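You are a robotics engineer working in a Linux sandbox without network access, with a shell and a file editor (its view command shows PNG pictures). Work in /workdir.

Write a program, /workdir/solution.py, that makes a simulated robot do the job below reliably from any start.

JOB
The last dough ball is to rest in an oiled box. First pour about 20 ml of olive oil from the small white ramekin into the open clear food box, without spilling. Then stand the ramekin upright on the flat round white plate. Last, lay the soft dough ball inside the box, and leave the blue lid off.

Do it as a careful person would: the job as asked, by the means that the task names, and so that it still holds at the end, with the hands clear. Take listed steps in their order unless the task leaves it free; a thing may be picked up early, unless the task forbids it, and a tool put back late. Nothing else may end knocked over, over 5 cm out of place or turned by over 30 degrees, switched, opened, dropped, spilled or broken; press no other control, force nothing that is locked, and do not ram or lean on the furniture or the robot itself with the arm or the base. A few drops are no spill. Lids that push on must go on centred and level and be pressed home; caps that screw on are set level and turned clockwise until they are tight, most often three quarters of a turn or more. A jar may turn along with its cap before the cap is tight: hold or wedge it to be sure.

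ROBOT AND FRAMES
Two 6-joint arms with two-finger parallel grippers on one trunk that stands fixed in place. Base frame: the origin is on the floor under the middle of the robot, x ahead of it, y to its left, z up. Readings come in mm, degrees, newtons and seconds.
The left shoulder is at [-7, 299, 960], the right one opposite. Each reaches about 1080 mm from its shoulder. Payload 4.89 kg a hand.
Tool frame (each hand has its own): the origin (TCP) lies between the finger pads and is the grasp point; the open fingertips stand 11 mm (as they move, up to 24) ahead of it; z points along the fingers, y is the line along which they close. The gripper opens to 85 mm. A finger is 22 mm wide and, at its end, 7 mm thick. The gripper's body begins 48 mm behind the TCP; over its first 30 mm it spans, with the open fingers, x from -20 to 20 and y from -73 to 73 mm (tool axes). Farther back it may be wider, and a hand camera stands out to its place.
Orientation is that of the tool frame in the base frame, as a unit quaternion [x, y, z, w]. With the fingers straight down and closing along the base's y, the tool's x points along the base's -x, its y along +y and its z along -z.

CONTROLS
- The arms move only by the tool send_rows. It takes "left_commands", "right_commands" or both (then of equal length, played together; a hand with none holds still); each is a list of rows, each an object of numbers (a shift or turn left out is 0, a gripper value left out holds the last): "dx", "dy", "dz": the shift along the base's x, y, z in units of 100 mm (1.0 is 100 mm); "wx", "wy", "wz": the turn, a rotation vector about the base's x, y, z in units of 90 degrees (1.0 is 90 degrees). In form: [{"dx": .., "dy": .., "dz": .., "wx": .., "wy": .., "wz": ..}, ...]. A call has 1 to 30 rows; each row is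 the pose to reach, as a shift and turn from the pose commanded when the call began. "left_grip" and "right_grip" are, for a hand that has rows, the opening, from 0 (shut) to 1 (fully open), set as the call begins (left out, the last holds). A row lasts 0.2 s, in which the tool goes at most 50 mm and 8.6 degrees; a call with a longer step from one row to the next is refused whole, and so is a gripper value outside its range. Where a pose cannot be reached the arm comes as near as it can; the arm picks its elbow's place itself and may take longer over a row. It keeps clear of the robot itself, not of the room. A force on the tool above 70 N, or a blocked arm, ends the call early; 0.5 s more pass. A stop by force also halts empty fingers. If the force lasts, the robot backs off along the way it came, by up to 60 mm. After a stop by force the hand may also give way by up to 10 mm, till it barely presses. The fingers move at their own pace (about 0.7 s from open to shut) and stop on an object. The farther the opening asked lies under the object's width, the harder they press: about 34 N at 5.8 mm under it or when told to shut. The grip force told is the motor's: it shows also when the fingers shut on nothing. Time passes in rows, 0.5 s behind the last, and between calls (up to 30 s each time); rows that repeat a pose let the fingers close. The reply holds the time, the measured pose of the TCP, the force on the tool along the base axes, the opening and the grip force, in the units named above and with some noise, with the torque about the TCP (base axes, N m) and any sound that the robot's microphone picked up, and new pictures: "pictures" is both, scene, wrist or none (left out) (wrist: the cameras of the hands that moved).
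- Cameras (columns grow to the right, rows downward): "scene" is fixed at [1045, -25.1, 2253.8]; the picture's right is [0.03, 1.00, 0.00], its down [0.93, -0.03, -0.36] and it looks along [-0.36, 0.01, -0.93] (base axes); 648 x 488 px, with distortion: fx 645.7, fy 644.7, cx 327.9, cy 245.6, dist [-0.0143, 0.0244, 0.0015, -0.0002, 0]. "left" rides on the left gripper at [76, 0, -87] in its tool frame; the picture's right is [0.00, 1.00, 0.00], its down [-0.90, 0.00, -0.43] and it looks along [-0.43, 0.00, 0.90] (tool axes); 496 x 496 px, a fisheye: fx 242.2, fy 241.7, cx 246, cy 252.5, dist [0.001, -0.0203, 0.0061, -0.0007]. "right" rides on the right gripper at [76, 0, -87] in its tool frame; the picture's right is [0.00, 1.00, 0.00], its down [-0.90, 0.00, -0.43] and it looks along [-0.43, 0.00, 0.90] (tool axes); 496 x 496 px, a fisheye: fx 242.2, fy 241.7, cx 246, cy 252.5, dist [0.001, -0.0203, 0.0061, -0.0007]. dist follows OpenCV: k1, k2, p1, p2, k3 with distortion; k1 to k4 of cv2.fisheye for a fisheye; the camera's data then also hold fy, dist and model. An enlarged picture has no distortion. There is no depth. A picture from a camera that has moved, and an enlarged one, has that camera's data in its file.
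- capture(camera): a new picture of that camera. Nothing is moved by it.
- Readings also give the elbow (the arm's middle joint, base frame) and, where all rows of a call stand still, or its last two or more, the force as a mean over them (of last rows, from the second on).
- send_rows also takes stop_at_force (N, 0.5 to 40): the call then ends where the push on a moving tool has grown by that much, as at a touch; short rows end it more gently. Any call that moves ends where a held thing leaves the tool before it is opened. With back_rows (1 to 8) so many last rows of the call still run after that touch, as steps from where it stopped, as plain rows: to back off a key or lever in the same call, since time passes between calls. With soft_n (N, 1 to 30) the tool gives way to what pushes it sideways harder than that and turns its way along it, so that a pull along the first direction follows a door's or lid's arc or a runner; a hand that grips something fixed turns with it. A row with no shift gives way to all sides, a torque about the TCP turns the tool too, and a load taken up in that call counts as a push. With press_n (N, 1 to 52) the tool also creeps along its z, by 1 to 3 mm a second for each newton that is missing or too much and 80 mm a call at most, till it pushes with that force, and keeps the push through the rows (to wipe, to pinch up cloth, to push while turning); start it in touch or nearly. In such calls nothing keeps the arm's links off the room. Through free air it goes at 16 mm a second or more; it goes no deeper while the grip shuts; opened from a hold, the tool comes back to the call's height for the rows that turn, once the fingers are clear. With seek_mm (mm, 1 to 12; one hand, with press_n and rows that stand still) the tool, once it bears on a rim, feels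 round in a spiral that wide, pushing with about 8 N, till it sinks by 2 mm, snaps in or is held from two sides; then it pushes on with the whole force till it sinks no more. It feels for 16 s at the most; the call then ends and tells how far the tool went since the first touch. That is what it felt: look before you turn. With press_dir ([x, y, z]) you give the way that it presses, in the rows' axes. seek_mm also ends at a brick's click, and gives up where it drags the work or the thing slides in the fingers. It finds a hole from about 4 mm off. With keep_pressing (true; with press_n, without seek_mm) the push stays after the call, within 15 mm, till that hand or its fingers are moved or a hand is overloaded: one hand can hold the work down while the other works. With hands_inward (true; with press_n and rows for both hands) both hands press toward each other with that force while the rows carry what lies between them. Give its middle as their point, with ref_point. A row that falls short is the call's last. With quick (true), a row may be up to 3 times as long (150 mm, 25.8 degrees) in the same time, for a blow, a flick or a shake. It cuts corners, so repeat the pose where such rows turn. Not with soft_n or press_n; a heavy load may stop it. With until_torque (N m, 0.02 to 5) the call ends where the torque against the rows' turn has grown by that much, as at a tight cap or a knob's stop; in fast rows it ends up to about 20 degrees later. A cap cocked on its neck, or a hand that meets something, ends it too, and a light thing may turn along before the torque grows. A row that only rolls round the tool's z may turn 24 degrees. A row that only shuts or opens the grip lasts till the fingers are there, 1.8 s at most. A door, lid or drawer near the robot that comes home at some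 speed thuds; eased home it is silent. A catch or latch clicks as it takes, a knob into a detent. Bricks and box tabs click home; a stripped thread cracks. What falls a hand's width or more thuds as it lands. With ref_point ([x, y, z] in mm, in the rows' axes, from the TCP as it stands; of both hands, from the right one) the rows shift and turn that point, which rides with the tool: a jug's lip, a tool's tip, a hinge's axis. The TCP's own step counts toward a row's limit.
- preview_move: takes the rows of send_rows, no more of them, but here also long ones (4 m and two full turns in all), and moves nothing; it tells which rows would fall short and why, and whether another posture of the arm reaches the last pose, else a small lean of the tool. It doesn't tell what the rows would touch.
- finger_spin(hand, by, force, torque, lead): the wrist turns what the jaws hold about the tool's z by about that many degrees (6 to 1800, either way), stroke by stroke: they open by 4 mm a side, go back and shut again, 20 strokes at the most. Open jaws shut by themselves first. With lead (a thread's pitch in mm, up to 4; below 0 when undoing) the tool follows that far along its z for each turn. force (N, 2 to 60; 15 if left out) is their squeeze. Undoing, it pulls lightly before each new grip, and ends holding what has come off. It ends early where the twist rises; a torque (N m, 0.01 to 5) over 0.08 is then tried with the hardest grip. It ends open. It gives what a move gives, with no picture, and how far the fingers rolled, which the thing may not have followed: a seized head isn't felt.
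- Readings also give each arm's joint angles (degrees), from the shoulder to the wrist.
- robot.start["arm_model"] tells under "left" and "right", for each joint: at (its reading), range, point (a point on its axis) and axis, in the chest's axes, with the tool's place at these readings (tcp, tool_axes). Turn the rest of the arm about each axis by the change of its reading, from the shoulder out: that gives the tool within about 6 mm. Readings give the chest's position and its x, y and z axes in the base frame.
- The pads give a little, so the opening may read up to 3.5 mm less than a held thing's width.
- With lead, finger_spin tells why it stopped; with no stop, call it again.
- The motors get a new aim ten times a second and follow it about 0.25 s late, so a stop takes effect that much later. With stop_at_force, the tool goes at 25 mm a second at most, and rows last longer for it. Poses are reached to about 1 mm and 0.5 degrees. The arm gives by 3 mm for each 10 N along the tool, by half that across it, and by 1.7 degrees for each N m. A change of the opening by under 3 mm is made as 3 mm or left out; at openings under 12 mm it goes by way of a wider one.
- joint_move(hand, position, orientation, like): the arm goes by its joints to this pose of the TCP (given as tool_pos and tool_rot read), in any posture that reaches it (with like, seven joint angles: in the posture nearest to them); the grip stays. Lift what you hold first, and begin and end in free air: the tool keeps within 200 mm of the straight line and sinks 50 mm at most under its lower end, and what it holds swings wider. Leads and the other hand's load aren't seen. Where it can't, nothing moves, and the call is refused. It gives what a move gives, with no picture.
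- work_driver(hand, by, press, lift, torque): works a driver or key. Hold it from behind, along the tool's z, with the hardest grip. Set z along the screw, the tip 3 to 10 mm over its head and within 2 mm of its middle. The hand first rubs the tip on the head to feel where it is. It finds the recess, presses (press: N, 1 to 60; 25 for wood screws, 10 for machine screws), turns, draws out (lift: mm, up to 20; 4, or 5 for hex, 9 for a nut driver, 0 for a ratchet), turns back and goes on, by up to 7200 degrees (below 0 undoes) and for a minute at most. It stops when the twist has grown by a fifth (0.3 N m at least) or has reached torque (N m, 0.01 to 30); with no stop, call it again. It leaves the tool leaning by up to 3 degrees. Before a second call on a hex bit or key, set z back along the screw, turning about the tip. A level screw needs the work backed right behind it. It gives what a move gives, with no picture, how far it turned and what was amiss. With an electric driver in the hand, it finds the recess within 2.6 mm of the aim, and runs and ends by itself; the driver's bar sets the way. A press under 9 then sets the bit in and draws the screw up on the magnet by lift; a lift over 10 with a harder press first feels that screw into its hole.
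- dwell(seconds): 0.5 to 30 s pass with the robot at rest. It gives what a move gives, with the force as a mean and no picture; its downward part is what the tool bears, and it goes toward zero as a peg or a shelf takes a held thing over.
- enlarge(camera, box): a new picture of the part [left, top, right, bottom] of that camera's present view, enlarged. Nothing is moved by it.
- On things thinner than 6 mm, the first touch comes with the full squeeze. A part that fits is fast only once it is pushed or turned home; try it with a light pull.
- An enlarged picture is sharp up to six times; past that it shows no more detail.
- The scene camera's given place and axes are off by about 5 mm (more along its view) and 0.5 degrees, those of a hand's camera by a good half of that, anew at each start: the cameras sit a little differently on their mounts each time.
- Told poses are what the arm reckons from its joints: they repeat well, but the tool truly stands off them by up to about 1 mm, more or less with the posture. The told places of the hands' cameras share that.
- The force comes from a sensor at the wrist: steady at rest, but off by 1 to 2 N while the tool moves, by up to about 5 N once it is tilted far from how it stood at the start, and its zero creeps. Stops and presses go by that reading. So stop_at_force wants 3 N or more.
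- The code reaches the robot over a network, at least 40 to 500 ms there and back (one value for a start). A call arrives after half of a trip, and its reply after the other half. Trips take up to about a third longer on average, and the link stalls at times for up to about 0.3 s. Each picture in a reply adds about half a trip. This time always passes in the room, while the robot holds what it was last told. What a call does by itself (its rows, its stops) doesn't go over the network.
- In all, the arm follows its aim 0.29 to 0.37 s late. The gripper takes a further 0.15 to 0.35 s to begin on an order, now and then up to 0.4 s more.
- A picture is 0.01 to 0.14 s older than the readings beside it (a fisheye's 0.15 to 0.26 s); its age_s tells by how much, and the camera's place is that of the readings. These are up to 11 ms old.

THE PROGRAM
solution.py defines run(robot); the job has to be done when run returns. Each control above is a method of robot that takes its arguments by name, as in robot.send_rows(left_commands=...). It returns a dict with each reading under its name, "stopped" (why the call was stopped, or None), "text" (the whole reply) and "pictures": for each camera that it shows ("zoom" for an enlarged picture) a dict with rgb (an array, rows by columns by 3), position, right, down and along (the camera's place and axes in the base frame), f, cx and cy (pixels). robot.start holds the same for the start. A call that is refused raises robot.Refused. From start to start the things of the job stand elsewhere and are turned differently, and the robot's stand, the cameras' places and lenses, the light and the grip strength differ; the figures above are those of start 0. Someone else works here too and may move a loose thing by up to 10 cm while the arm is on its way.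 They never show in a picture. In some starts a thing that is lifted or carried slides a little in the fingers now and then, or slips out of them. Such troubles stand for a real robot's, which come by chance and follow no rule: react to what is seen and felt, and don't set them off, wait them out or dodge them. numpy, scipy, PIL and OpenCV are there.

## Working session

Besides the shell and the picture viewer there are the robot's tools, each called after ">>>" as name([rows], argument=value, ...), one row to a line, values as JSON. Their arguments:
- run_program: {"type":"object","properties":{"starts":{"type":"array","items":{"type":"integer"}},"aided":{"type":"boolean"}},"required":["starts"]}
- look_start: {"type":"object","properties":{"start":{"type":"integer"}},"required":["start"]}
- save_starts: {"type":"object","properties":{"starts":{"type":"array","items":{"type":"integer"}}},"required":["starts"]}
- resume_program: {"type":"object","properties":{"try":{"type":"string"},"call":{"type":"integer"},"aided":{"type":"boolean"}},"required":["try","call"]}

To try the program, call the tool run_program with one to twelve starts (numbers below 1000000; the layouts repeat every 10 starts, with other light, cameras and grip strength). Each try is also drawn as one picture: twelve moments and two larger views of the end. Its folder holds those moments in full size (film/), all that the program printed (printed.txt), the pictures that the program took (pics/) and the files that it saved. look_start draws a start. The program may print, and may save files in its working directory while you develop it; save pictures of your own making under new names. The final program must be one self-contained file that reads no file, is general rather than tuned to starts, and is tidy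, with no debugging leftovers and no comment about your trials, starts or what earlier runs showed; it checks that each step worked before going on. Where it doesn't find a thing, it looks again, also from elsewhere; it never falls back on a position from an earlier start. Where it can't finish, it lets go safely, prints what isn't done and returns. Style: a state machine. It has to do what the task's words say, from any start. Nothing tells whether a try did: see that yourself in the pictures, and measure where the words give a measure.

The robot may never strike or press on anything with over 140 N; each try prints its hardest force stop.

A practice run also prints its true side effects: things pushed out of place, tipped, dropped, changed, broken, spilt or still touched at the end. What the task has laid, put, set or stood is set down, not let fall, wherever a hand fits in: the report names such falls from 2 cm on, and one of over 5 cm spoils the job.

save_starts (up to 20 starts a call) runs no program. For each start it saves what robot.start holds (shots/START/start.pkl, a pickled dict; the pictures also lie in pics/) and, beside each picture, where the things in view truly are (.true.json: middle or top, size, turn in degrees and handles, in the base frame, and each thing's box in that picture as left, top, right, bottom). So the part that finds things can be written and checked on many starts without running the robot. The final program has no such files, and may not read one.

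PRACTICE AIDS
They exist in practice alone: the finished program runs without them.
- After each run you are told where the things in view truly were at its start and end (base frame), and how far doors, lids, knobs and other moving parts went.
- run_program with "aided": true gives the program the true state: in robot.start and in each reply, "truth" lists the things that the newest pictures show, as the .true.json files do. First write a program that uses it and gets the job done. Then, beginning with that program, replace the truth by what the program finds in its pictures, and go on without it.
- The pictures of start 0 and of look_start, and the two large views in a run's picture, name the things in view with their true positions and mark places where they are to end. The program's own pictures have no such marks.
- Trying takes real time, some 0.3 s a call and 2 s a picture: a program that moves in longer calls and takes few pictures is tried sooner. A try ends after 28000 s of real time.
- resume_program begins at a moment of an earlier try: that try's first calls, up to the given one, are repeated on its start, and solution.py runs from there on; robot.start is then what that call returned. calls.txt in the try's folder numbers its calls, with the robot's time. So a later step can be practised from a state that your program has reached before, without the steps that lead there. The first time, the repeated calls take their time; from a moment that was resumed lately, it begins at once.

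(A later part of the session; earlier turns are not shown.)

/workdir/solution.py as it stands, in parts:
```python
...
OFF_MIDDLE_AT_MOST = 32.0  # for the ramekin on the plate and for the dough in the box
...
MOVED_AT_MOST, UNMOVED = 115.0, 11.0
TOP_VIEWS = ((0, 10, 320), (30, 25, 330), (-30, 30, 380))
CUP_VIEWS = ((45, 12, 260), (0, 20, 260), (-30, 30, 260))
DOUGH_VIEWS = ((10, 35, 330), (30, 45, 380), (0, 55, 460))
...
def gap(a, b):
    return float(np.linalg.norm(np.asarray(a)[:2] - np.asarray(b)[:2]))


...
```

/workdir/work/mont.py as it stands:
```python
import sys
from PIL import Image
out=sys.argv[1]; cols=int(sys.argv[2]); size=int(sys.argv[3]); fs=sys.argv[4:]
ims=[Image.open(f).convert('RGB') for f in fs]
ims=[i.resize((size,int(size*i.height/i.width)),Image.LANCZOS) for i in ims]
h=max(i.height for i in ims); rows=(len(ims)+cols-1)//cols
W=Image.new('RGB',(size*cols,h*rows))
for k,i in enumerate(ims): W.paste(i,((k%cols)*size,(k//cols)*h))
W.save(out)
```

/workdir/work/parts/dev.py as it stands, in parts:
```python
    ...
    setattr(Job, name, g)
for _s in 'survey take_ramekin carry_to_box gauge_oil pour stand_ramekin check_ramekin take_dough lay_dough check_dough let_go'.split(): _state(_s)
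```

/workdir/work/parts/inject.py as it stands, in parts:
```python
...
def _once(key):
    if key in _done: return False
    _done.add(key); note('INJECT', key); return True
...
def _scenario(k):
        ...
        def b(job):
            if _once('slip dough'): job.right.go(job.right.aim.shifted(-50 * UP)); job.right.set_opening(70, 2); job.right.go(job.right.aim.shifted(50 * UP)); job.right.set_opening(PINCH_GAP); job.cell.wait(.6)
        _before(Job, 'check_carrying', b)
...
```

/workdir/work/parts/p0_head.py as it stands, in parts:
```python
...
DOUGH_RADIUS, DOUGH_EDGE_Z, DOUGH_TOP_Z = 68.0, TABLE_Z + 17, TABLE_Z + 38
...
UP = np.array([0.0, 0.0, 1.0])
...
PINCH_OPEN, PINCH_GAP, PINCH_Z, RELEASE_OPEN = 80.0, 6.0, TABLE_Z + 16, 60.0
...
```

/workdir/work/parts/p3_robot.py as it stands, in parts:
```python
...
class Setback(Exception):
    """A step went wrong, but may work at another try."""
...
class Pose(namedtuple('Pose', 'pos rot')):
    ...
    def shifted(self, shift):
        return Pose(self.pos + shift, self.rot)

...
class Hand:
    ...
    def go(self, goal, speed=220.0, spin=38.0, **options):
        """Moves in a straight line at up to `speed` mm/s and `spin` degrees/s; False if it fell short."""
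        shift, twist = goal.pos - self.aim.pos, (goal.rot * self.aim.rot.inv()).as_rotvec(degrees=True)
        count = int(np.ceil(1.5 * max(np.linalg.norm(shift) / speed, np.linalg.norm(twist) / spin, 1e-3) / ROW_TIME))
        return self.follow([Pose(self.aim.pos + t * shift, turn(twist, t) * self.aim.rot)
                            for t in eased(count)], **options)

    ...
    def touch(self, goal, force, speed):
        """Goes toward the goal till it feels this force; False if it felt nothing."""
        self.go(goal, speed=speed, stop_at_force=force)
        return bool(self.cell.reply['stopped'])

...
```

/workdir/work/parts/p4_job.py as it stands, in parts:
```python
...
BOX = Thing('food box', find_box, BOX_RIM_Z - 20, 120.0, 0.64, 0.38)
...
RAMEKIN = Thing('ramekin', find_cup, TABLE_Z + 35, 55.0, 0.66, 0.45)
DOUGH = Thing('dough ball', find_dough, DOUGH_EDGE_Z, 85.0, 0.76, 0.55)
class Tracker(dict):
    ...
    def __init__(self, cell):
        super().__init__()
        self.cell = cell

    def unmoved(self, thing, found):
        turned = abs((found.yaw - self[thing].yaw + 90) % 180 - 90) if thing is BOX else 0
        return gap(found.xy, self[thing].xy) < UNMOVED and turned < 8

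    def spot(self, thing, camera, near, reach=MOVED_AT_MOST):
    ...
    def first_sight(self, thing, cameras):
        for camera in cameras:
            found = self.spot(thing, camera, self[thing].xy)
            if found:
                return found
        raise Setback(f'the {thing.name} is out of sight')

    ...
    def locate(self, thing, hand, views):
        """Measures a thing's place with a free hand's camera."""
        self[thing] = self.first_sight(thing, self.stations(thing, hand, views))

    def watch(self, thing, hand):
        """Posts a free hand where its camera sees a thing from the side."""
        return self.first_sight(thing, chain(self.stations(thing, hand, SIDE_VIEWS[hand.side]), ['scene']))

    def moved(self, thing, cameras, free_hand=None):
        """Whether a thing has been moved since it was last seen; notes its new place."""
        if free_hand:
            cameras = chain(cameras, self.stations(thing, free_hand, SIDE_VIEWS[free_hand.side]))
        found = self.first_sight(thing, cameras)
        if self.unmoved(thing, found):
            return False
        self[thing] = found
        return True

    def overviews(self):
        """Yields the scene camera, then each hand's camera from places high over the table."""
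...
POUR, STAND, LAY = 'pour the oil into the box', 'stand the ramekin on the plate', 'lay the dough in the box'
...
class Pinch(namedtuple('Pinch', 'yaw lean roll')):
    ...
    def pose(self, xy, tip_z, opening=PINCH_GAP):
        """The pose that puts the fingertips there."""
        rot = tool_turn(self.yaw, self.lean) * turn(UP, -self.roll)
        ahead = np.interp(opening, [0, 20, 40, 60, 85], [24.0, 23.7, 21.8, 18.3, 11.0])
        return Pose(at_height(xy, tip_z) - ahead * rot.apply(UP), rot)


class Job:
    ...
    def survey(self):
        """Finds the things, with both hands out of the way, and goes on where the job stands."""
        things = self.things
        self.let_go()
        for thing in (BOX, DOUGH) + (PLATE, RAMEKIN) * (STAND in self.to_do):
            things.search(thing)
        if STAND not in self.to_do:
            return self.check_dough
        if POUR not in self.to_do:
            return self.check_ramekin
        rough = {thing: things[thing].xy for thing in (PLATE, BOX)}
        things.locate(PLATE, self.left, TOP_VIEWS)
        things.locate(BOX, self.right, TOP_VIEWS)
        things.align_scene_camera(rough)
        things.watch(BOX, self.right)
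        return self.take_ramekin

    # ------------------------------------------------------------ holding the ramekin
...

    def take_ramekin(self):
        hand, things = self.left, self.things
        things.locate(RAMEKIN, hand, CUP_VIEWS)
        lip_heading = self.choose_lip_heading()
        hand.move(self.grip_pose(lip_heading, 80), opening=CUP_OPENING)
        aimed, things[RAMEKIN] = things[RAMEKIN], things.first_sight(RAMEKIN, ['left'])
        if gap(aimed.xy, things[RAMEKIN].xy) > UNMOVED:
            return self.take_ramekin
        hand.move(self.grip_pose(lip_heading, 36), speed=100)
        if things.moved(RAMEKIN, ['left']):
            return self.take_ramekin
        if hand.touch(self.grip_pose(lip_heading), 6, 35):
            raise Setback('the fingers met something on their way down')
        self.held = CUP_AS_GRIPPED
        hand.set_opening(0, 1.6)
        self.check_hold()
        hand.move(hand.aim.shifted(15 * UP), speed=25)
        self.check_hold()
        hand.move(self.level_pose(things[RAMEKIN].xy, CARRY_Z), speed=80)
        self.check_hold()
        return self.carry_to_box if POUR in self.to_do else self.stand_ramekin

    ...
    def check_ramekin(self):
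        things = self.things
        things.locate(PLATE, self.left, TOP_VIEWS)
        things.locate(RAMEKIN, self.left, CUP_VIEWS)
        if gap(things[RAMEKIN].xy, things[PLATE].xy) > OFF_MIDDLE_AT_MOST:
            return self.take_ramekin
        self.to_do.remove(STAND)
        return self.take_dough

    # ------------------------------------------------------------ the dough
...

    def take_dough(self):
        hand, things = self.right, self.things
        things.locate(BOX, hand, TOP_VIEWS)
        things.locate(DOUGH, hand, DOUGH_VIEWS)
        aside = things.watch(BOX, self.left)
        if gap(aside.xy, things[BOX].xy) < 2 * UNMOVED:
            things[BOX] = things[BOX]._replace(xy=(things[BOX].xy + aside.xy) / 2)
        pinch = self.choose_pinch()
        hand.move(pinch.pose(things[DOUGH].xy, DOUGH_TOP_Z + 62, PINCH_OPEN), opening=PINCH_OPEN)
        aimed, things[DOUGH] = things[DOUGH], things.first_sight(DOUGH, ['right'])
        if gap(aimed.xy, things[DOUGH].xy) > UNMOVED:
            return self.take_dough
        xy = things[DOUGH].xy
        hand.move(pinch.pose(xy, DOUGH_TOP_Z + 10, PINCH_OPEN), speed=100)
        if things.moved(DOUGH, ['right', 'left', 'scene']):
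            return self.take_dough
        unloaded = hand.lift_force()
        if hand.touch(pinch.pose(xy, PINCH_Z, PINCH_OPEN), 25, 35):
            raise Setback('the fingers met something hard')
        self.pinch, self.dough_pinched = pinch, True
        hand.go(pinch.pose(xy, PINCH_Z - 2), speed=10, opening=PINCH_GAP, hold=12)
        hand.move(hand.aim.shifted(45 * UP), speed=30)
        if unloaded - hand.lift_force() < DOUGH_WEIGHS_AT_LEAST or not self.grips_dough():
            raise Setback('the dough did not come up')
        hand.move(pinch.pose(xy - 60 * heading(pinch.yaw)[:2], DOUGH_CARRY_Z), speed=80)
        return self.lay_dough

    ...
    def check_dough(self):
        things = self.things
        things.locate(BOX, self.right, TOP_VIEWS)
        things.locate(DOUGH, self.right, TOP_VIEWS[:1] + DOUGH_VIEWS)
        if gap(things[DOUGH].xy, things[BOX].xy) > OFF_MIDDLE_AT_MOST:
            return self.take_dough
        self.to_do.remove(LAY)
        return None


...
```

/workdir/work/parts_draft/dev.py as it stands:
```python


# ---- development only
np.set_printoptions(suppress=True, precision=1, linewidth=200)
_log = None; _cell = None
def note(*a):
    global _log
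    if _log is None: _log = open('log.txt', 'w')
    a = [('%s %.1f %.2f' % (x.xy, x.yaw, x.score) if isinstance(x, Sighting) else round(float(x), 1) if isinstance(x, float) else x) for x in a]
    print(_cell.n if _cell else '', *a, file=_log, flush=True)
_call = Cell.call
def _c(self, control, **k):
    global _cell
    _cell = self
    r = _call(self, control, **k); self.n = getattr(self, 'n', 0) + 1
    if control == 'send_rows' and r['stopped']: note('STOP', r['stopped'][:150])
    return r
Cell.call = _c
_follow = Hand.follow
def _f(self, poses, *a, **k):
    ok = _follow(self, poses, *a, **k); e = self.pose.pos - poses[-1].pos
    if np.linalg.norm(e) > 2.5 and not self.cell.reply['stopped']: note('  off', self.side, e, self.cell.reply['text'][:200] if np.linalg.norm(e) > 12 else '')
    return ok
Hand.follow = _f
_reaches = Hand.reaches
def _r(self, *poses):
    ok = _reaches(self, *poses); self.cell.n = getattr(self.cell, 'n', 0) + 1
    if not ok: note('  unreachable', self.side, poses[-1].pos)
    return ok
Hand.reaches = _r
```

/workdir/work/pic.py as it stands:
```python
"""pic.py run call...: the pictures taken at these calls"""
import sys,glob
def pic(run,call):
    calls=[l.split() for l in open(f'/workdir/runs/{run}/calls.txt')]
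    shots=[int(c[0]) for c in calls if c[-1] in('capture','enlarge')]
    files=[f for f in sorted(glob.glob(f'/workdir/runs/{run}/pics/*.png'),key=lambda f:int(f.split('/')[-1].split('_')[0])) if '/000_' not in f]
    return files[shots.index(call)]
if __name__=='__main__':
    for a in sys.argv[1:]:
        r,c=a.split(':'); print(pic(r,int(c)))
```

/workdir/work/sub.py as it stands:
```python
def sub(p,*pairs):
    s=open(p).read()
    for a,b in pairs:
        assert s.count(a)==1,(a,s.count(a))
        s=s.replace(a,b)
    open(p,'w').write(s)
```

```bash
cd /workdir; sed -n '/== take_dough/,$p' runs/022_start9/log.txt | cut -c1-170 | head -120
```

```text
128 == take_dough
131 spot food box right [ 607.8 -252.5] 48.8 0.98
134 spot dough ball right [ 881.9 -279. ] -0.5 0.93
137 spot food box left [ 608.8 -253. ] 49.9 0.92
141 spot dough ball right [ 883.1 -278.5] 0.6 0.94
144 spot dough ball right [ 883.8 -280.9] 0.4 0.85
145 force 0.1 open 80.3 grip 0.1
146 touch right False [ 883.8 -278.5  934.3]
150 force -3.0 open 7.8 grip 19.0
152 == lay_dough
152 INJECT slip dough
157 !! the dough has slipped out of the fingers
157 == survey
157 == let_go
164 spot food box scene [ 608.3 -253.5] 49.0 0.83
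166 spot dough ball scene [ 821.9 -287.5] 15.8 0.94
166 == check_dough
169 spot food box right [ 608.  -252.5] 48.7 0.98
172 spot dough ball right [ 821.4 -280.9] 8.2 0.95
172 == take_dough
175 spot food box right [ 607.8 -252.6] 48.8 0.98
178 spot dough ball right [ 827.  -280.5] 9.3 0.92
181 spot food box left [ 609.2 -252.7] 49.1 0.84
185 spot dough ball right [ 818.1 -288.4] 16.9 0.89
185 == take_dough
189 spot food box right [ 607.8 -252.6] 49.0 0.98
192 spot dough ball right [ 827.5 -280.1] 9.2 0.92
195 spot food box left [ 609.1 -252.7] 49.2 0.84
199 spot dough ball right [ 818.1 -288.2] 16.3 0.89
199 == take_dough
203 spot food box right [ 607.7 -252.6] 48.9 0.98
206 spot dough ball right [ 827.6 -280.2] 9.1 0.92
209 spot food box left [ 609.1 -252.8] 49.2 0.83
213 spot dough ball right [ 817.7 -288.3] 16.0 0.89
213 == take_dough
217 spot food box right [ 607.6 -252.6] 48.9 0.98
220 spot dough ball right [ 827.3 -280. ] 9.2 0.92
223 spot food box left [ 608.9 -252.8] 49.3 0.83
227 spot dough ball right [ 818.2 -288.4] 16.0 0.89
227 == take_dough
231 spot food box right [ 607.9 -252.4] 48.7 0.98
234 spot dough ball right [ 827.5 -279.8] 9.0 0.92
237 spot food box left [ 609.2 -252.6] 49.2 0.83
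241 spot dough ball right [ 817.9 -287.8] 15.5 0.85
241 == take_dough
245 spot food box right [ 607.4 -252.3] 48.8 0.98
248 spot dough ball right [ 827.4 -279.9] 9.2 0.92
251 spot food box left [ 609.1 -253.1] 49.5 0.84
255 spot dough ball right [ 818.2 -288.3] 16.0 0.89
255 == take_dough
259 spot food box right [ 607.9 -252.7] 48.8 0.98
262 spot dough ball right [ 827.4 -280. ] 9.2 0.92
265 spot food box left [ 609.1 -252.9] 49.3 0.83
269 spot dough ball right [ 818.1 -288.2] 16.2 0.89
269 == let_go
```

View /workdir/runs/022_start9/film.png

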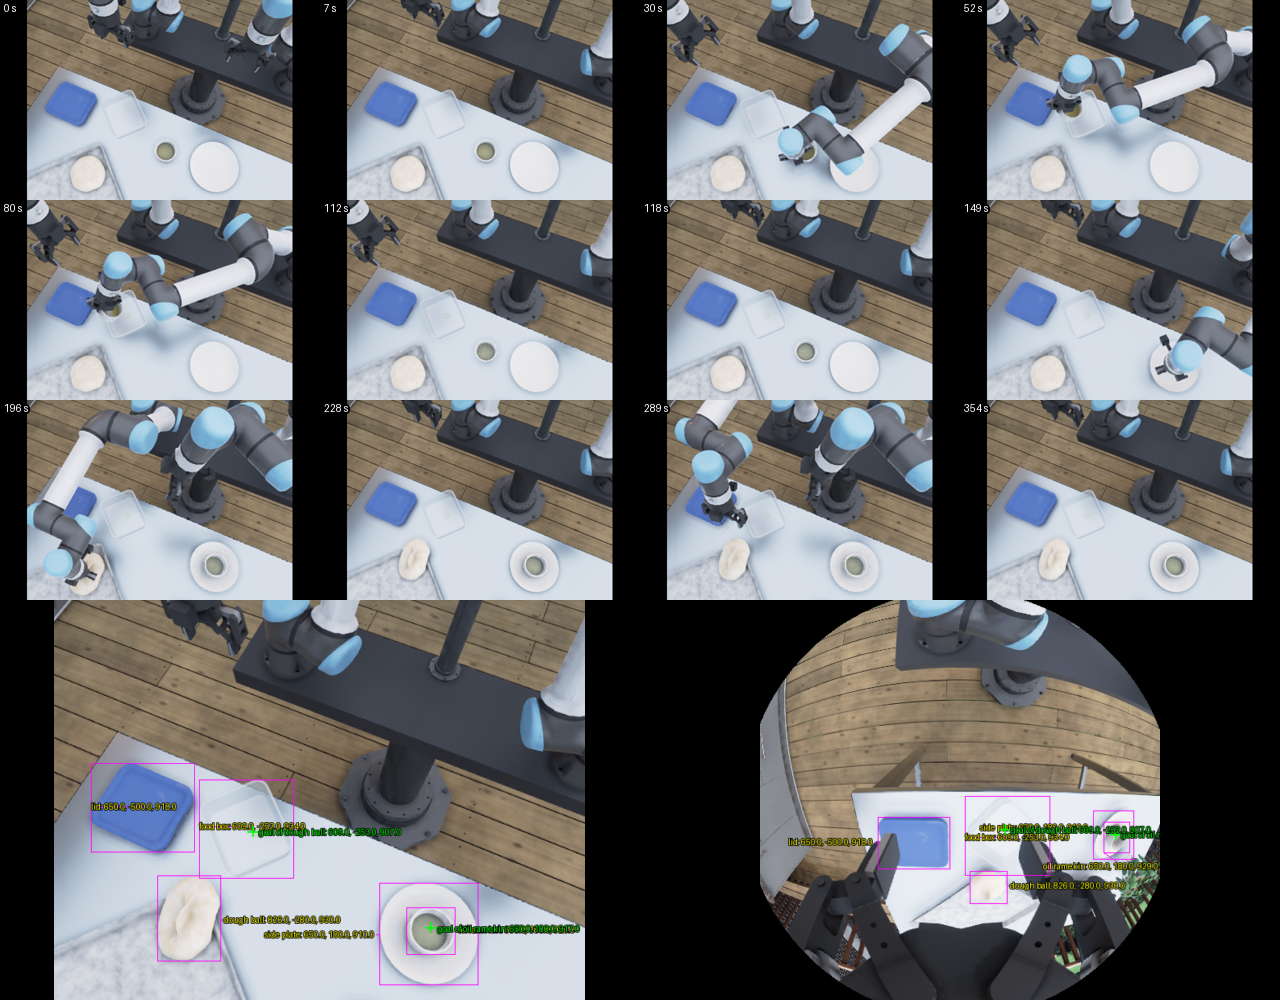

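```bash
cd /workdir; for s in 0 1 28 27; do echo "--- $s"; sed -n '/== take_dough/,$p' runs/022_start$s/log.txt | grep -E "dough|touch|force|!!" | cut -c1-120; done
```

```text
--- 0
126 == take_dough
132 spot dough ball right [ 881.2 -231.8] 0.2 0.94
139 spot dough ball right [ 881.7 -232.3] 0.5 0.94
142 spot dough ball right [ 881.4 -231.3] 0.6 0.86
143 force 0.2 open 80.4 grip 0.0
144 touch right False [ 882.2 -231.9  935.3]
148 force -3.1 open 8.9 grip 18.6
148 INJECT slip dough
152 !! the dough did not come up
163 spot dough ball scene [ 885.8 -230.6] 7.0 0.95
163 == check_dough
170 spot dough ball right [ 883.1 -233.4] 4.6 0.92
170 == take_dough
176 spot dough ball right [ 883.2 -233.2] 5.3 0.92
183 spot dough ball right [ 882.  -230.2] 4.2 0.96
186 spot dough ball right [ 881.3 -229.6] 5.2 0.87
187 force 0.5 open 79.9 grip 0.0
188 touch right False [ 882.6 -230.3  937.5]
192 force -2.8 open 7.7 grip 14.5
194 == lay_dough
200 force -2.3 open 7.7 grip 13.5
203 STOP stopped in row 17 (right hand): the force on the tool changed by as much as was asked; the commanded pose now 
203 touch right True [ 602.8 -181.4  961.4]
206 force -0.6 open 59.5 grip 0.1
208 == check_dough
215 spot dough ball right [ 602.3 -178. ] 0.6 0.92
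--- 1
143 == take_dough
149 spot dough ball right [ 837.  -179.2] 1.0 0.94
156 spot dough ball right [ 835.9 -179.6] 0.4 0.94
159 spot dough ball right [ 835.3 -179.6] 0.7 0.87
160 force 0.2 open 79.9 grip 0.0
161 touch right False [ 837.4 -179.5  934.7]
165 force -3.5 open 9.9 grip 16.6
167 == lay_dough
173 force -2.4 open 9.9 grip 15.9
173 !! injected
176 STOP stopped in row 30 (right hand): the force on the tool changed by as much as was asked; the commanded pose now 
176 touch right True [ 830.3 -180.4  956.1]
187 spot dough ball scene [ 833.6 -180.9] 8.5 0.95
187 == check_dough
194 spot dough ball right [ 829.8 -179.9] 8.0 0.92
194 == take_dough
200 spot dough ball right [ 829.5 -179.7] 7.9 0.92
207 spot dough ball right [ 825.  -176.8] 8.0 0.94
210 spot dough ball right [ 825.2 -176.2] 11.3 0.84
211 force 0.3 open 79.9 grip 0.1
212 touch right False [ 825.6 -176.6  937.3]
216 force -3.5 open 8.8 grip 12.9
218 == lay_dough
224 force -2.9 open 8.8 grip 12.8
227 STOP stopped in row 17 (right hand): the force on the tool changed by as much as was asked; the commanded pose now 
227 touch right True [537.5 -71.3 960.9]
230 force -1.2 open 60.1 grip 0.0
232 == check_dough
239 spot dough ball right [542.7 -74.4] -0.8 0.89
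--- 28
126 == take_dough
132 spot dough ball right [ 833.6 -177.6] 0.7 0.94
139 spot dough ball right [ 833.4 -178. ] -1.2 0.95
142 spot dough ball right [ 833.8 -180. ] 0.3 0.86
143 force 0.8 open 80.5 grip 0.1
144 touch right False [ 834.4 -177.5  935.4]
148 force -2.9 open 8.8 grip 15.5
148 INJECT slip dough
152 !! the dough did not come up
163 spot dough ball scene [ 836.8 -171.1] 12.6 0.96
163 == check_dough
170 spot dough ball right [ 837.2 -171.5] 11.7 0.93
170 == take_dough
176 spot dough ball right [ 837.4 -171.6] 12.0 0.93
183 spot dough ball right [ 839.5 -170.8] 12.4 0.97
186 spot dough ball right [ 839.5 -170.8] 14.6 0.86
187 force 0.0 open 80.5 grip 0.1
188 touch right False [ 840.1 -170.2  938. ]
192 force -2.4 open 8.4 grip 11.8
194 == lay_dough
200 force -2.5 open 8.0 grip 10.8
203 STOP stopped in row 18 (right hand): the force on the tool changed by as much as was asked; the commanded pose now 
203 touch right True [ 526.4 -102.7  959.3]
206 force -0.8 open 60.5 grip 0.0
208 == check_dough
215 spot dough ball right [ 518.4 -103.5] -0.1 0.86
--- 27
129 == take_dough
135 spot dough ball right [ 831.6 -279.4] 0.4 0.93
142 spot dough ball right [ 831.8 -279.4] 1.2 0.93
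145 spot dough ball right [ 831.8 -280.4] 0.8 0.83
146 force 0.1 open 79.9 grip 0.1
147 touch right False [ 832.2 -279.3  935.6]
151 force -2.6 open 9.7 grip 14.1
153 == lay_dough
153 INJECT slip dough
158 !! the dough has slipped out of the fingers
167 spot dough ball scene [ 770.  -277.8] 6.8 0.94
167 == check_dough
173 spot dough ball right [ 772.1 -277.3] 6.2 0.94
173 == take_dough
179 spot dough ball right [ 777.3 -276.4] 8.3 0.90
186 spot dough ball right [ 768.9 -282.7] 13.8 0.94
189 spot dough ball right [ 767.2 -283.9] 17.8 0.76
190 force 4.6 open 81.2 grip 1.7
191 touch right False [ 770.3 -282.4  938.8]
195 force -2.6 open 10.8 grip 15.8
197 == lay_dough
203 force -2.6 open 10.4 grip 14.8
206 STOP stopped in row 18 (right hand): the force on the tool changed by as much as was asked; the commanded pose now 
206 touch right True [ 546.1 -253.2  957.9]
209 force -0.1 open 59.6 grip 0.1
211 == check_dough
218 spot dough ball right [ 555.2 -253.8] -0.3 0.85
```

```bash
cd /workdir; f=""; for s in 0 1 28 27; do p=$(ls runs/022_start$s/pics/*.png | tail -1); echo $p; f="$f $p"; done; python3 work/mont.py work/m0.png 4 380 $f
```

```text
runs/022_start0/pics/249_zoom.png
runs/022_start1/pics/273_zoom.png
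runs/022_start28/pics/248_zoom.png
runs/022_start27/pics/251_zoom.png
```

View /workdir/work/m0.png

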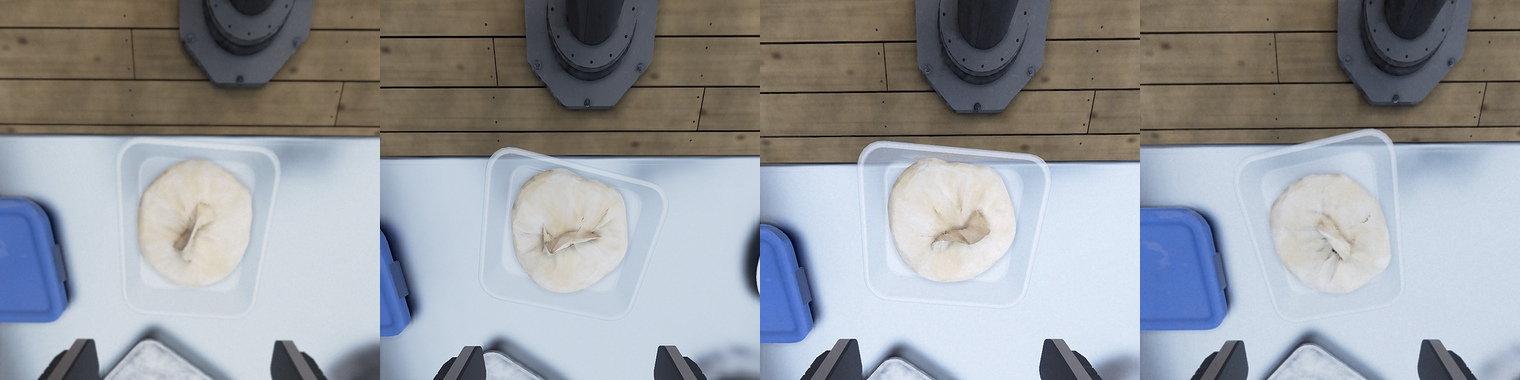

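```bash
cd /workdir; python3 - <<'E'
import sys; sys.path.insert(0,'work')
from sub import sub
sub('work/parts/p4_job.py',
("""        things.watch(BOX, self.right)
        return self.take_ramekin
""","""        things.watch(BOX, self.right)
        return self.look_at_ramekin
"""),
("""    def take_ramekin(self):
        hand, things = self.left, self.things
        things.locate(RAMEKIN, hand, CUP_VIEWS)
""","""    def look_at_ramekin(self):
        self.things.locate(RAMEKIN, self.left, CUP_VIEWS)
        return self.take_ramekin

    def take_ramekin(self):
        hand, things = self.left, self.things
"""),
("""        aimed, things[RAMEKIN] = things[RAMEKIN], things.first_sight(RAMEKIN, ['left'])
        if gap(aimed.xy, things[RAMEKIN].xy) > UNMOVED:
            return self.take_ramekin
""","""        if things.correct(RAMEKIN, 'left') > UNMOVED:
            return self.take_ramekin
"""),
("""        if things.moved(RAMEKIN, ['left']):
            return self.take_ramekin
""","""        if things.moved(RAMEKIN, ['left']):
            return self.look_at_ramekin
"""),
("""        self.to_do.remove(STAND)
        return self.take_dough
""","""        self.to_do.remove(STAND)
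        return self.look_at_dough
"""),
("""    def take_dough(self):
        hand, things = self.right, self.things
        things.locate(BOX, hand, TOP_VIEWS)
        things.locate(DOUGH, hand, DOUGH_VIEWS)
        aside = things.watch(BOX, self.left)
        if gap(aside.xy, things[BOX].xy) < 2 * UNMOVED:
            things[BOX] = things[BOX]._replace(xy=(things[BOX].xy + aside.xy) / 2)
        pinch""","""    def look_at_dough(self):
        things = self.things
        things.locate(BOX, self.right, TOP_VIEWS)
        things.locate(DOUGH, self.right, DOUGH_VIEWS)
        aside = things.watch(BOX, self.left)
        if gap(aside.xy, things[BOX].xy) < 2 * UNMOVED:
            things[BOX] = things[BOX]._replace(xy=(things[BOX].xy + aside.xy) / 2)
        return self.take_dough

    def take_dough(self):
        hand, things = self.right, self.things
        pinch"""),
("""        aimed, things[DOUGH] = things[DOUGH], things.first_sight(DOUGH, ['right'])
        if gap(aimed.xy, things[DOUGH].xy) > UNMOVED:
            return self.take_dough
""","""        if things.correct(DOUGH, 'right') > UNMOVED:
            return self.take_dough
"""),
("""        if things.moved(DOUGH, ['right', 'left', 'scene']):
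            return self.take_dough
""","""        if things.moved(DOUGH, ['right', 'left', 'scene']):
            return self.look_at_dough
"""),
("""        if gap(things[DOUGH].xy, things[BOX].xy) > OFF_MIDDLE_AT_MOST:
            return self.take_dough
""","""        if gap(things[DOUGH].xy, things[BOX].xy) > OFF_MIDDLE_AT_MOST:
            return self.look_at_dough
"""),
("""    def watch(self, thing, hand):""","""    def correct(self, thing, camera):
        \"\"\"Measures a thing's place again from where the camera is, and returns the change.\"\"\"
        before, self[thing] = self[thing], self.first_sight(thing, [camera])
        return gap(before.xy, self[thing].xy)

    def watch(self, thing, hand):"""),
)
sub('work/parts/dev.py',("'survey take_ramekin","'survey look_at_ramekin look_at_dough take_ramekin"))
E
sh work/build.sh dev.py inject.py; python3 -m pyflakes solution.py 2>&1 | head
```

```text
python3.13: No module named pyflakes
```

>>> run_program(starts=[9,2,7,11,20,25])

```text
start 9: the program ran to its end; ended at 387 s after 322 calls; force stops 0; side effects: none; picture: runs/023_start9/film.png
truly, at the start (base frame, mm): oil ramekin middle [676.0, -26.0, 923.0], turned 159.0 degrees; food box middle [609.0, -253.0, 934.0], turned 49.0 degrees; side plate middle [650.0, 180.0, 910.0], turned -90.0 degrees; dough ball middle [885.0, -279.0, 917.0]; lid middle [650.0, -500.0, 918.0], turned -90.0 degrees
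truly, at the end (base frame, mm): oil ramekin middle [650.0, 179.0, 929.0], turned 147.0 degrees; food box middle [609.0, -253.0, 934.0], turned 49.0 degrees; side plate middle [650.0, 180.0, 910.0], turned -90.0 degrees; dough ball middle [824.0, -271.0, 931.0]; lid middle [650.0, -500.0, 918.0], turned -90.0 degrees
scenario 9
Setback: injected.
Setback: the right hand did not get where it was sent.
Setback: the dough has slipped out of the fingers.
Giving up: too many tries.
Oil poured: 19.6 of 34.4 ml.
Not done: lay the dough in the box.

start 2: the program ran to its end; ended at 193 s after 144 calls; force stops 0; side effects: none; picture: runs/023_start2/film.png
truly, at the start (base frame, mm): oil ramekin middle [666.0, 70.0, 923.0], turned -66.0 degrees; food box middle [653.0, -129.0, 934.0], turned -33.0 degrees; side plate middle [645.0, 308.0, 910.0], turned -90.0 degrees; dough ball middle [935.0, -229.0, 917.0]
truly, at the end (base frame, mm): oil ramekin middle [643.0, 312.0, 929.0], turned -64.0 degrees; food box middle [653.0, -129.0, 934.0], turned -33.0 degrees; side plate middle [645.0, 308.0, 910.0], turned -90.0 degrees; dough ball middle [652.0, -129.0, 921.0]
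truly, parts that move: kitchen scale tare button slides from 0 (shut) to 2 (open) mm: -0 at the start, -0 to -0 on the way, -0 at the end
scenario 2
Oil poured: 20.1 of 33.2 ml.
All done.

start 7: the program ran to its end; ended at 257 s after 158 calls; force stops 0; side effects: none; picture: runs/023_start7/film.png
truly, at the start (base frame, mm): oil ramekin middle [615.0, -43.0, 923.0], turned 78.0 degrees; food box middle [547.0, -254.0, 934.0], turned 10.0 degrees; side plate middle [527.0, 199.0, 910.0], turned 96.0 degrees; dough ball middle [835.0, -279.0, 917.0]
truly, at the end (base frame, mm): oil ramekin middle [526.0, 200.0, 929.0], turned 80.0 degrees; food box middle [547.0, -254.0, 934.0], turned 10.0 degrees; side plate middle [527.0, 199.0, 910.0], turned 96.0 degrees; dough ball middle [548.0, -249.0, 925.0]; lid middle [600.0, -500.0, 918.0], turned -90.0 degrees; basil sprig middle [720.0, 376.0, 989.0], turned -85.0 degrees; basil sprig middle [753.0, 404.0, 999.0], turned -103.0 degrees
truly, parts that move: kitchen scale tare button slides from 0 (shut) to 2 (open) mm: -0 at the start, -0 to -0 on the way, -0 at the end
scenario 7
Oil poured: 21.1 of 34.9 ml.
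All done.

start 11: the program ran to its end; ended at 236 s after 141 calls; force stops 0; side effects: none; picture: runs/023_start11/film.png
truly, at the start (base frame, mm): oil ramekin middle [590.0, 100.0, 923.0], turned -90.0 degrees; food box middle [535.0, -72.0, 934.0], turned 76.0 degrees; side plate middle [563.0, 269.0, 910.0], turned -83.0 degrees; dough ball middle [835.0, -179.0, 917.0]; lid middle [600.0, -400.0, 918.0], turned -90.0 degrees
truly, at the end (base frame, mm): oil ramekin middle [563.0, 270.0, 929.0], turned -84.0 degrees; food box middle [589.0, -62.0, 934.0], turned 76.0 degrees; side plate middle [563.0, 269.0, 910.0], turned -83.0 degrees; dough ball middle [590.0, -61.0, 921.0]; lid middle [600.0, -400.0, 918.0], turned -90.0 degrees; basil sprig middle [720.0, 476.0, 989.0], turned -85.0 degrees; basil sprig middle [762.0, 413.0, 997.0], turned -111.0 degrees; basil sprig middle [753.0, 504.0, 999.0], turned -103.0 degrees
truly, parts that move: kitchen scale tare button slides from 0 (shut) to 2 (open) mm: -0 at the start, -0 to -0 on the way, -0 at the end
scenario 2
Oil poured: 20.1 of 34.4 ml.
All done.

start 20: the program ran to its end; ended at 243 s after 149 calls; force stops 0; side effects: none; picture: runs/023_start20/film.png
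truly, at the start (base frame, mm): oil ramekin middle [679.0, 12.0, 923.0], turned 70.0 degrees; food box middle [607.0, -184.0, 934.0], turned -2.0 degrees; side plate middle [650.0, 230.0, 910.0], turned -90.0 degrees; dough ball middle [885.0, -229.0, 917.0]
truly, at the end (base frame, mm): oil ramekin middle [651.0, 232.0, 929.0], turned 69.0 degrees; food box middle [608.0, -184.0, 934.0], turned -2.0 degrees; side plate middle [650.0, 230.0, 910.0], turned -90.0 degrees; dough ball middle [612.0, -184.0, 921.0]; lid middle [650.0, -450.0, 918.0], turned -90.0 degrees
truly, parts that move: kitchen scale tare button slides from 0 (shut) to 2 (open) mm: -0 at the start, -0 to -0 on the way, -0 at the end
scenario 2
Oil poured: 19.5 of 35.1 ml.
All done.

start 25: the program ran to its end; ended at 323 s after 222 calls; force stops 0; side effects: none; picture: runs/023_start25/film.png
truly, at the start (base frame, mm): oil ramekin middle [715.0, 61.0, 923.0], turned -57.0 degrees; food box middle [641.0, -173.0, 934.0], turned 168.0 degrees; side plate middle [641.0, 320.0, 910.0], turned 6.0 degrees; dough ball middle [935.0, -179.0, 917.0]
truly, at the end (base frame, mm): oil ramekin middle [640.0, 324.0, 929.0], turned -63.0 degrees; food box middle [643.0, -173.0, 934.0], turned 168.0 degrees; side plate middle [641.0, 320.0, 910.0], turned 6.0 degrees; dough ball middle [646.0, -176.0, 921.0]
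truly, parts that move: kitchen scale tare button slides from 0 (shut) to 2 (open) mm: -0 at the start, -0 to -0 on the way, -0 at the end
scenario 7
Setback: the food box is out of sight.
Oil poured: 19.1 of 34.3 ml.
All done.
```

```bash
cd /workdir; sed -n '/== look_at_dough/,$p' runs/023_start9/log.txt | cut -c1-700 | head -110
```

```text
125 == look_at_dough
128 spot food box right [ 607.7 -252.6] 48.9 0.98
131 spot dough ball right [ 882.2 -279.4] 0.4 0.93
134 spot food box left [ 609.1 -252.7] 50.0 0.92
134 == take_dough
138 spot dough ball right [ 883.2 -278.6] 0.2 0.94
141 spot dough ball right [ 883.8 -280.5] 0.6 0.85
142 force 0.2 open 80.3 grip 0.2
143 touch right False [ 884.  -277.8  935.1]
146 STOP stopped in row 9 (right hand): the held thing left the tool; the commanded pose is now the measured one
146 !! the right hand did not get where it was sent
146 == survey
146 == let_go
147 STOP stopped in row 4 (right hand): the force on the tool changed by as much as was asked; the commanded pose now l
147 touch right True [ 883.6 -278.   967.9]
156 spot food box scene [ 608.4 -253.4] 49.0 0.83
158 spot dough ball scene [ 883.9 -281.2] 6.1 0.95
158 == check_dough
161 spot food box right [ 608.  -252.6] 48.7 0.98
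162   unreachable right [ 904.4 -281.2 1145.1]
165 spot dough ball right [ 881.9 -279.8] 5.9 0.92
165 == look_at_dough
168 spot food box right [ 607.8 -252.9] 48.7 0.98
171 spot dough ball right [ 882.1 -280.2] 6.0 0.91
174 spot food box left [ 609.2 -252.6] 49.9 0.92
174 == take_dough
178 spot dough ball right [ 883.6 -279.8] 6.2 0.95
181 spot dough ball right [ 883.5 -279.6] 6.8 0.87
182 force -0.3 open 80.0 grip 0.0
183 touch right False [ 883.8 -279.9  936.3]
187 force -2.8 open 5.9 grip 14.0
189 == lay_dough
189 INJECT slip dough
194 !! the dough has slipped out of the fingers
194 == survey
194 == let_go
201 spot food box scene [ 608.6 -253.2] 49.1 0.83
203 spot dough ball scene [ 818.  -279.8] 0.7 0.83
203 == check_dough
206 spot food box right [ 607.8 -252.4] 48.9 0.98
209 spot dough ball right [ 819.  -270.3] -0.1 0.80
209 == look_at_dough
212 spot food box right [ 607.9 -252.4] 48.9 0.98
215 spot dough ball right [ 824.8 -267.8] 85.0 0.80
218 spot food box left [ 609.2 -253. ] 49.4 0.82
218 == take_dough
222 spot dough ball right [ 816.5 -269.3] 77.0 0.78
225 spot dough ball right None
226 spot dough ball left [ 824.3 -283.4] 86.4 0.81
226 MOVED dough ball
226 == look_at_dough
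230 spot food box right [ 607.9 -252.5] 48.9 0.98
233 spot dough ball right [ 824.4 -267.2] 87.6 0.80
236 spot food box left [ 609.2 -252.9] 49.3 0.85
236 == take_dough
240 spot dough ball right [ 816.3 -268.9] 77.5 0.77
243 spot dough ball right None
244 spot dough ball left [ 823.4 -283.3] 86.2 0.79
244 MOVED dough ball
244 == look_at_dough
248 spot food box right [ 607.8 -252.5] 48.9 0.98
251 spot dough ball right [ 824.1 -267.3] 87.7 0.80
254 spot food box left [ 609.2 -252.9] 49.2 0.85
254 == take_dough
258 spot dough ball right [ 816.4 -268.7] 77.0 0.78
261 spot dough ball right None
262 spot dough ball left [ 822.8 -282.8] 88.0 0.79
262 MOVED dough ball
262 == look_at_dough
266 spot food box right [ 607.6 -252.6] 48.9 0.98
269 spot dough ball right [ 824.9 -267.5] 87.1 0.80
272 spot food box left [ 609.2 -252.9] 49.3 0.83
272 == take_dough
276 spot dough ball right [ 816.4 -268.9] 77.1 0.77
279 spot dough ball right None
280 spot dough ball left [ 823.6 -283.2] 86.6 0.80
280 MOVED dough ball
280 == look_at_dough
284 spot food box right [ 607.7 -252.7] 49.0 0.98
287 spot dough ball right [ 824.9 -267.1] 85.6 0.80
290 spot food box left [ 609.1 -253.1] 49.2 0.85
290 == take_dough
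294 spot dough ball right [ 816.4 -268.9] 77.4 0.78
297 spot dough ball right None
298 spot dough ball left [ 824.  -283.5] 86.7 0.81
298 MOVED dough ball
298 == look_at_dough
302 spot food box right [ 607.7 -252.8] 48.9 0.98
305 spot dough ball right [ 824.6 -267.2] 87.5 0.80
308 spot food box left [ 609.  -252.9] 49.3 0.84
308 == take_dough
312 spot dough ball right [ 816.3 -268.6] 76.9 0.78
315 spot dough ball right None
316 spot dough ball left [ 823.3 -283. ] 86.5 0.79
316 MOVED dough ball
316 == let_go
```

```bash
cd /workdir; grep -n -B14 -A6 '!!' runs/023_start25/log.txt | cut -c1-200; echo; grep -E "box|==" runs/023_start11/log.txt | cut -c1-120
```

```text
22-41 fit 9.0 [10.  9. 10. 10.  9. -2.] x [ 0.2  1.3 -1.1 -0.1 -0.7] rim z 965.9 tilt 1.1
23-41   held [ 0.6 39.6 -5.2] [0.7 3.3] 5.5 37.4
24-44 fit 9.0 [10.  9. 10. 10.  1.  5.] x [-0.2 -0.3 -0.   0.1  0.1] rim z 1040.8 tilt 1.0
25-44   held [ 1.  39.5 -5.2] [0.5 3.4] 5.5 38.1
26-44 == carry_to_box
27-45 spot food box right [ 639.  -175.4] 167.4 0.83
28-45 INJECT box
29-48 fit 9.0 [10. 10. 10. 10. -1. 10.] x [ 0.2 -0.7  1.2  0.   0.5] rim z 1041.8 tilt 1.1
30-48   held [ 1.3 39.  -6.4] [0.2 3.7] 5.5 37.5
31-49 spot food box right None
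32-50 spot food box scene None
33-53 spot food box right None
34-56 spot food box right None
35-59 spot food box right None
36:59 !! the food box is out of sight
37-59 == survey
38-59 == let_go
39-63 STOP stopped in row 3 (left hand): the force on the tool changed by as much as was asked; the commanded pose now li
40-63 touch left True [743.3  33.2 943.2]
41-72 spot food box scene [ 640.2 -173.6] 167.7 0.85
42-74 spot dough ball scene [ 932.2 -179.1] -1.2 0.94

0 == survey
0 == let_go
6 spot food box scene [537.1 -74.1] 76.0 0.67
18 spot food box right [534.9 -68.7] 76.3 0.96
21 spot food box right [533.2 -73.4] 76.3 0.85
21 == look_at_ramekin
24 == take_ramekin
28 == take_ramekin
44 == carry_to_box
45 spot food box right [585.  -65.3] 76.5 0.73
45 MOVED food box
49 spot food box right [585.3 -64.7] 76.0 0.67
49 == gauge_oil
53 == pour
58 spot food box right [584.5 -64.1] 76.2 0.70
62 == gauge_oil
68 == stand_ramekin
81 == check_ramekin
88 == look_at_dough
91 spot food box right [587.4 -58.5] 75.7 0.95
97 spot food box left [583.6 -59.4] 76.2 0.85
97 == take_dough
101 == take_dough
116 == lay_dough
117 spot food box left [584.6 -59.5] 75.6 0.88
121 spot food box left [583.5 -58.7] 76.4 0.58
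130 == check_dough
134 spot food box right [589.2 -58.3] 75.5 0.92
137 == let_go
```

```bash
cd /workdir; ls runs/023_start9; sed -n 143,150p runs/023_start9/calls.txt | cut -c1-600; python3 work/mont.py work/m0.png 4 380 $(python3 work/pic.py 023_start9:165) $(python3 work/pic.py 023_start9:209) $(python3 work/pic.py 023_start9:222) $(python3 work/pic.py 023_start9:225)
```

```text
calls.txt
film
film.png
log.txt
pics
printed.txt
solution.py
143 187.7 s send_rows
144 194.5 s send_rows
145 194.5 s preview_move
146 196.7 s send_rows
147 198.1 s send_rows
148 201.5 s send_rows
149 201.5 s preview_move
150 206.0 s send_rows
```

View /workdir/work/m0.png

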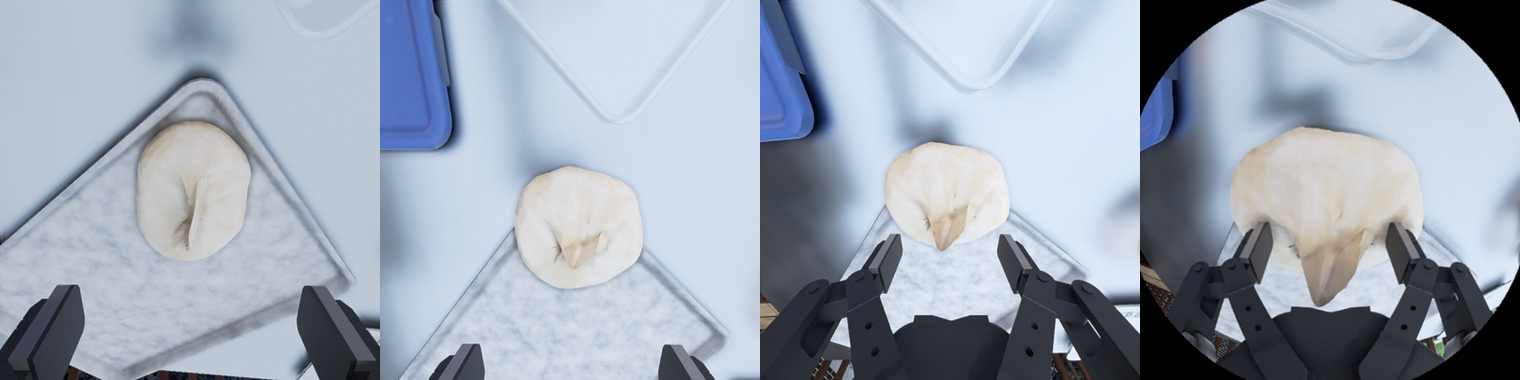

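```bash
cd /workdir; python3 - <<'E'
import sys; sys.path.insert(0,'work')
from sub import sub
sub('work/parts/p4_job.py',
("""        self.cell = cell

    def unmoved(self, thing, found):
        turned = abs((found.yaw - self[thing].yaw + 90) % 180 - 90) if thing is BOX else 0
        return gap(found.xy, self[thing].xy) < UNMOVED and turned < 8
""","""        self.cell, self.moves = cell, Counter()

    def unmoved(self, thing, found):
        \"\"\"Each further move has to be larger to count, or views that disagree would never settle.\"\"\"
        slack = UNMOVED + 4 * self.moves[thing]
        turned = abs((found.yaw - self[thing].yaw + 90) % 180 - 90) if thing is BOX else 0
        return gap(found.xy, self[thing].xy) < slack and turned < 0.75 * slack
"""),
("""        self[thing] = found
        return True
""","""        self[thing] = found
        self.moves[thing] += 1
        return True
"""),
("""        if hand.touch(pinch.pose(xy, PINCH_Z, PINCH_OPEN), 25, 35):
            raise Setback('the fingers met something hard')
        self.pinch, self.dough_pinched = pinch, True
        hand.go(pinch.pose(xy, PINCH_Z - 2), speed=10, opening=PINCH_GAP, hold=12)
""","""        down, tip_z = pinch.pose(xy, PINCH_Z, PINCH_OPEN), PINCH_Z - 2
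        if hand.touch(down, 25, 35):
            tip_z += hand.pose.pos[2] - down.pos[2] + 4
        if tip_z > DOUGH_TOP_Z:
            raise Setback('the fingers met something hard')
        self.pinch, self.dough_pinched = pinch, True
        hand.go(pinch.pose(xy, tip_z), speed=10, opening=PINCH_GAP, hold=12)
"""),
)
# a harsher test: drop the dough twice, the second time after the crosswise pinch
sub('work/parts/inject.py',
("""            if _once('slip dough'): job.right.go(job.right.aim.shifted(-50 * UP))""","""            if _once('slip dough') or (_START % 2 and _once('slip dough 2')): job.right.go(job.right.aim.shifted(-50 * UP))"""))
E
sh work/build.sh dev.py inject.py
```

```text
(no output)
```

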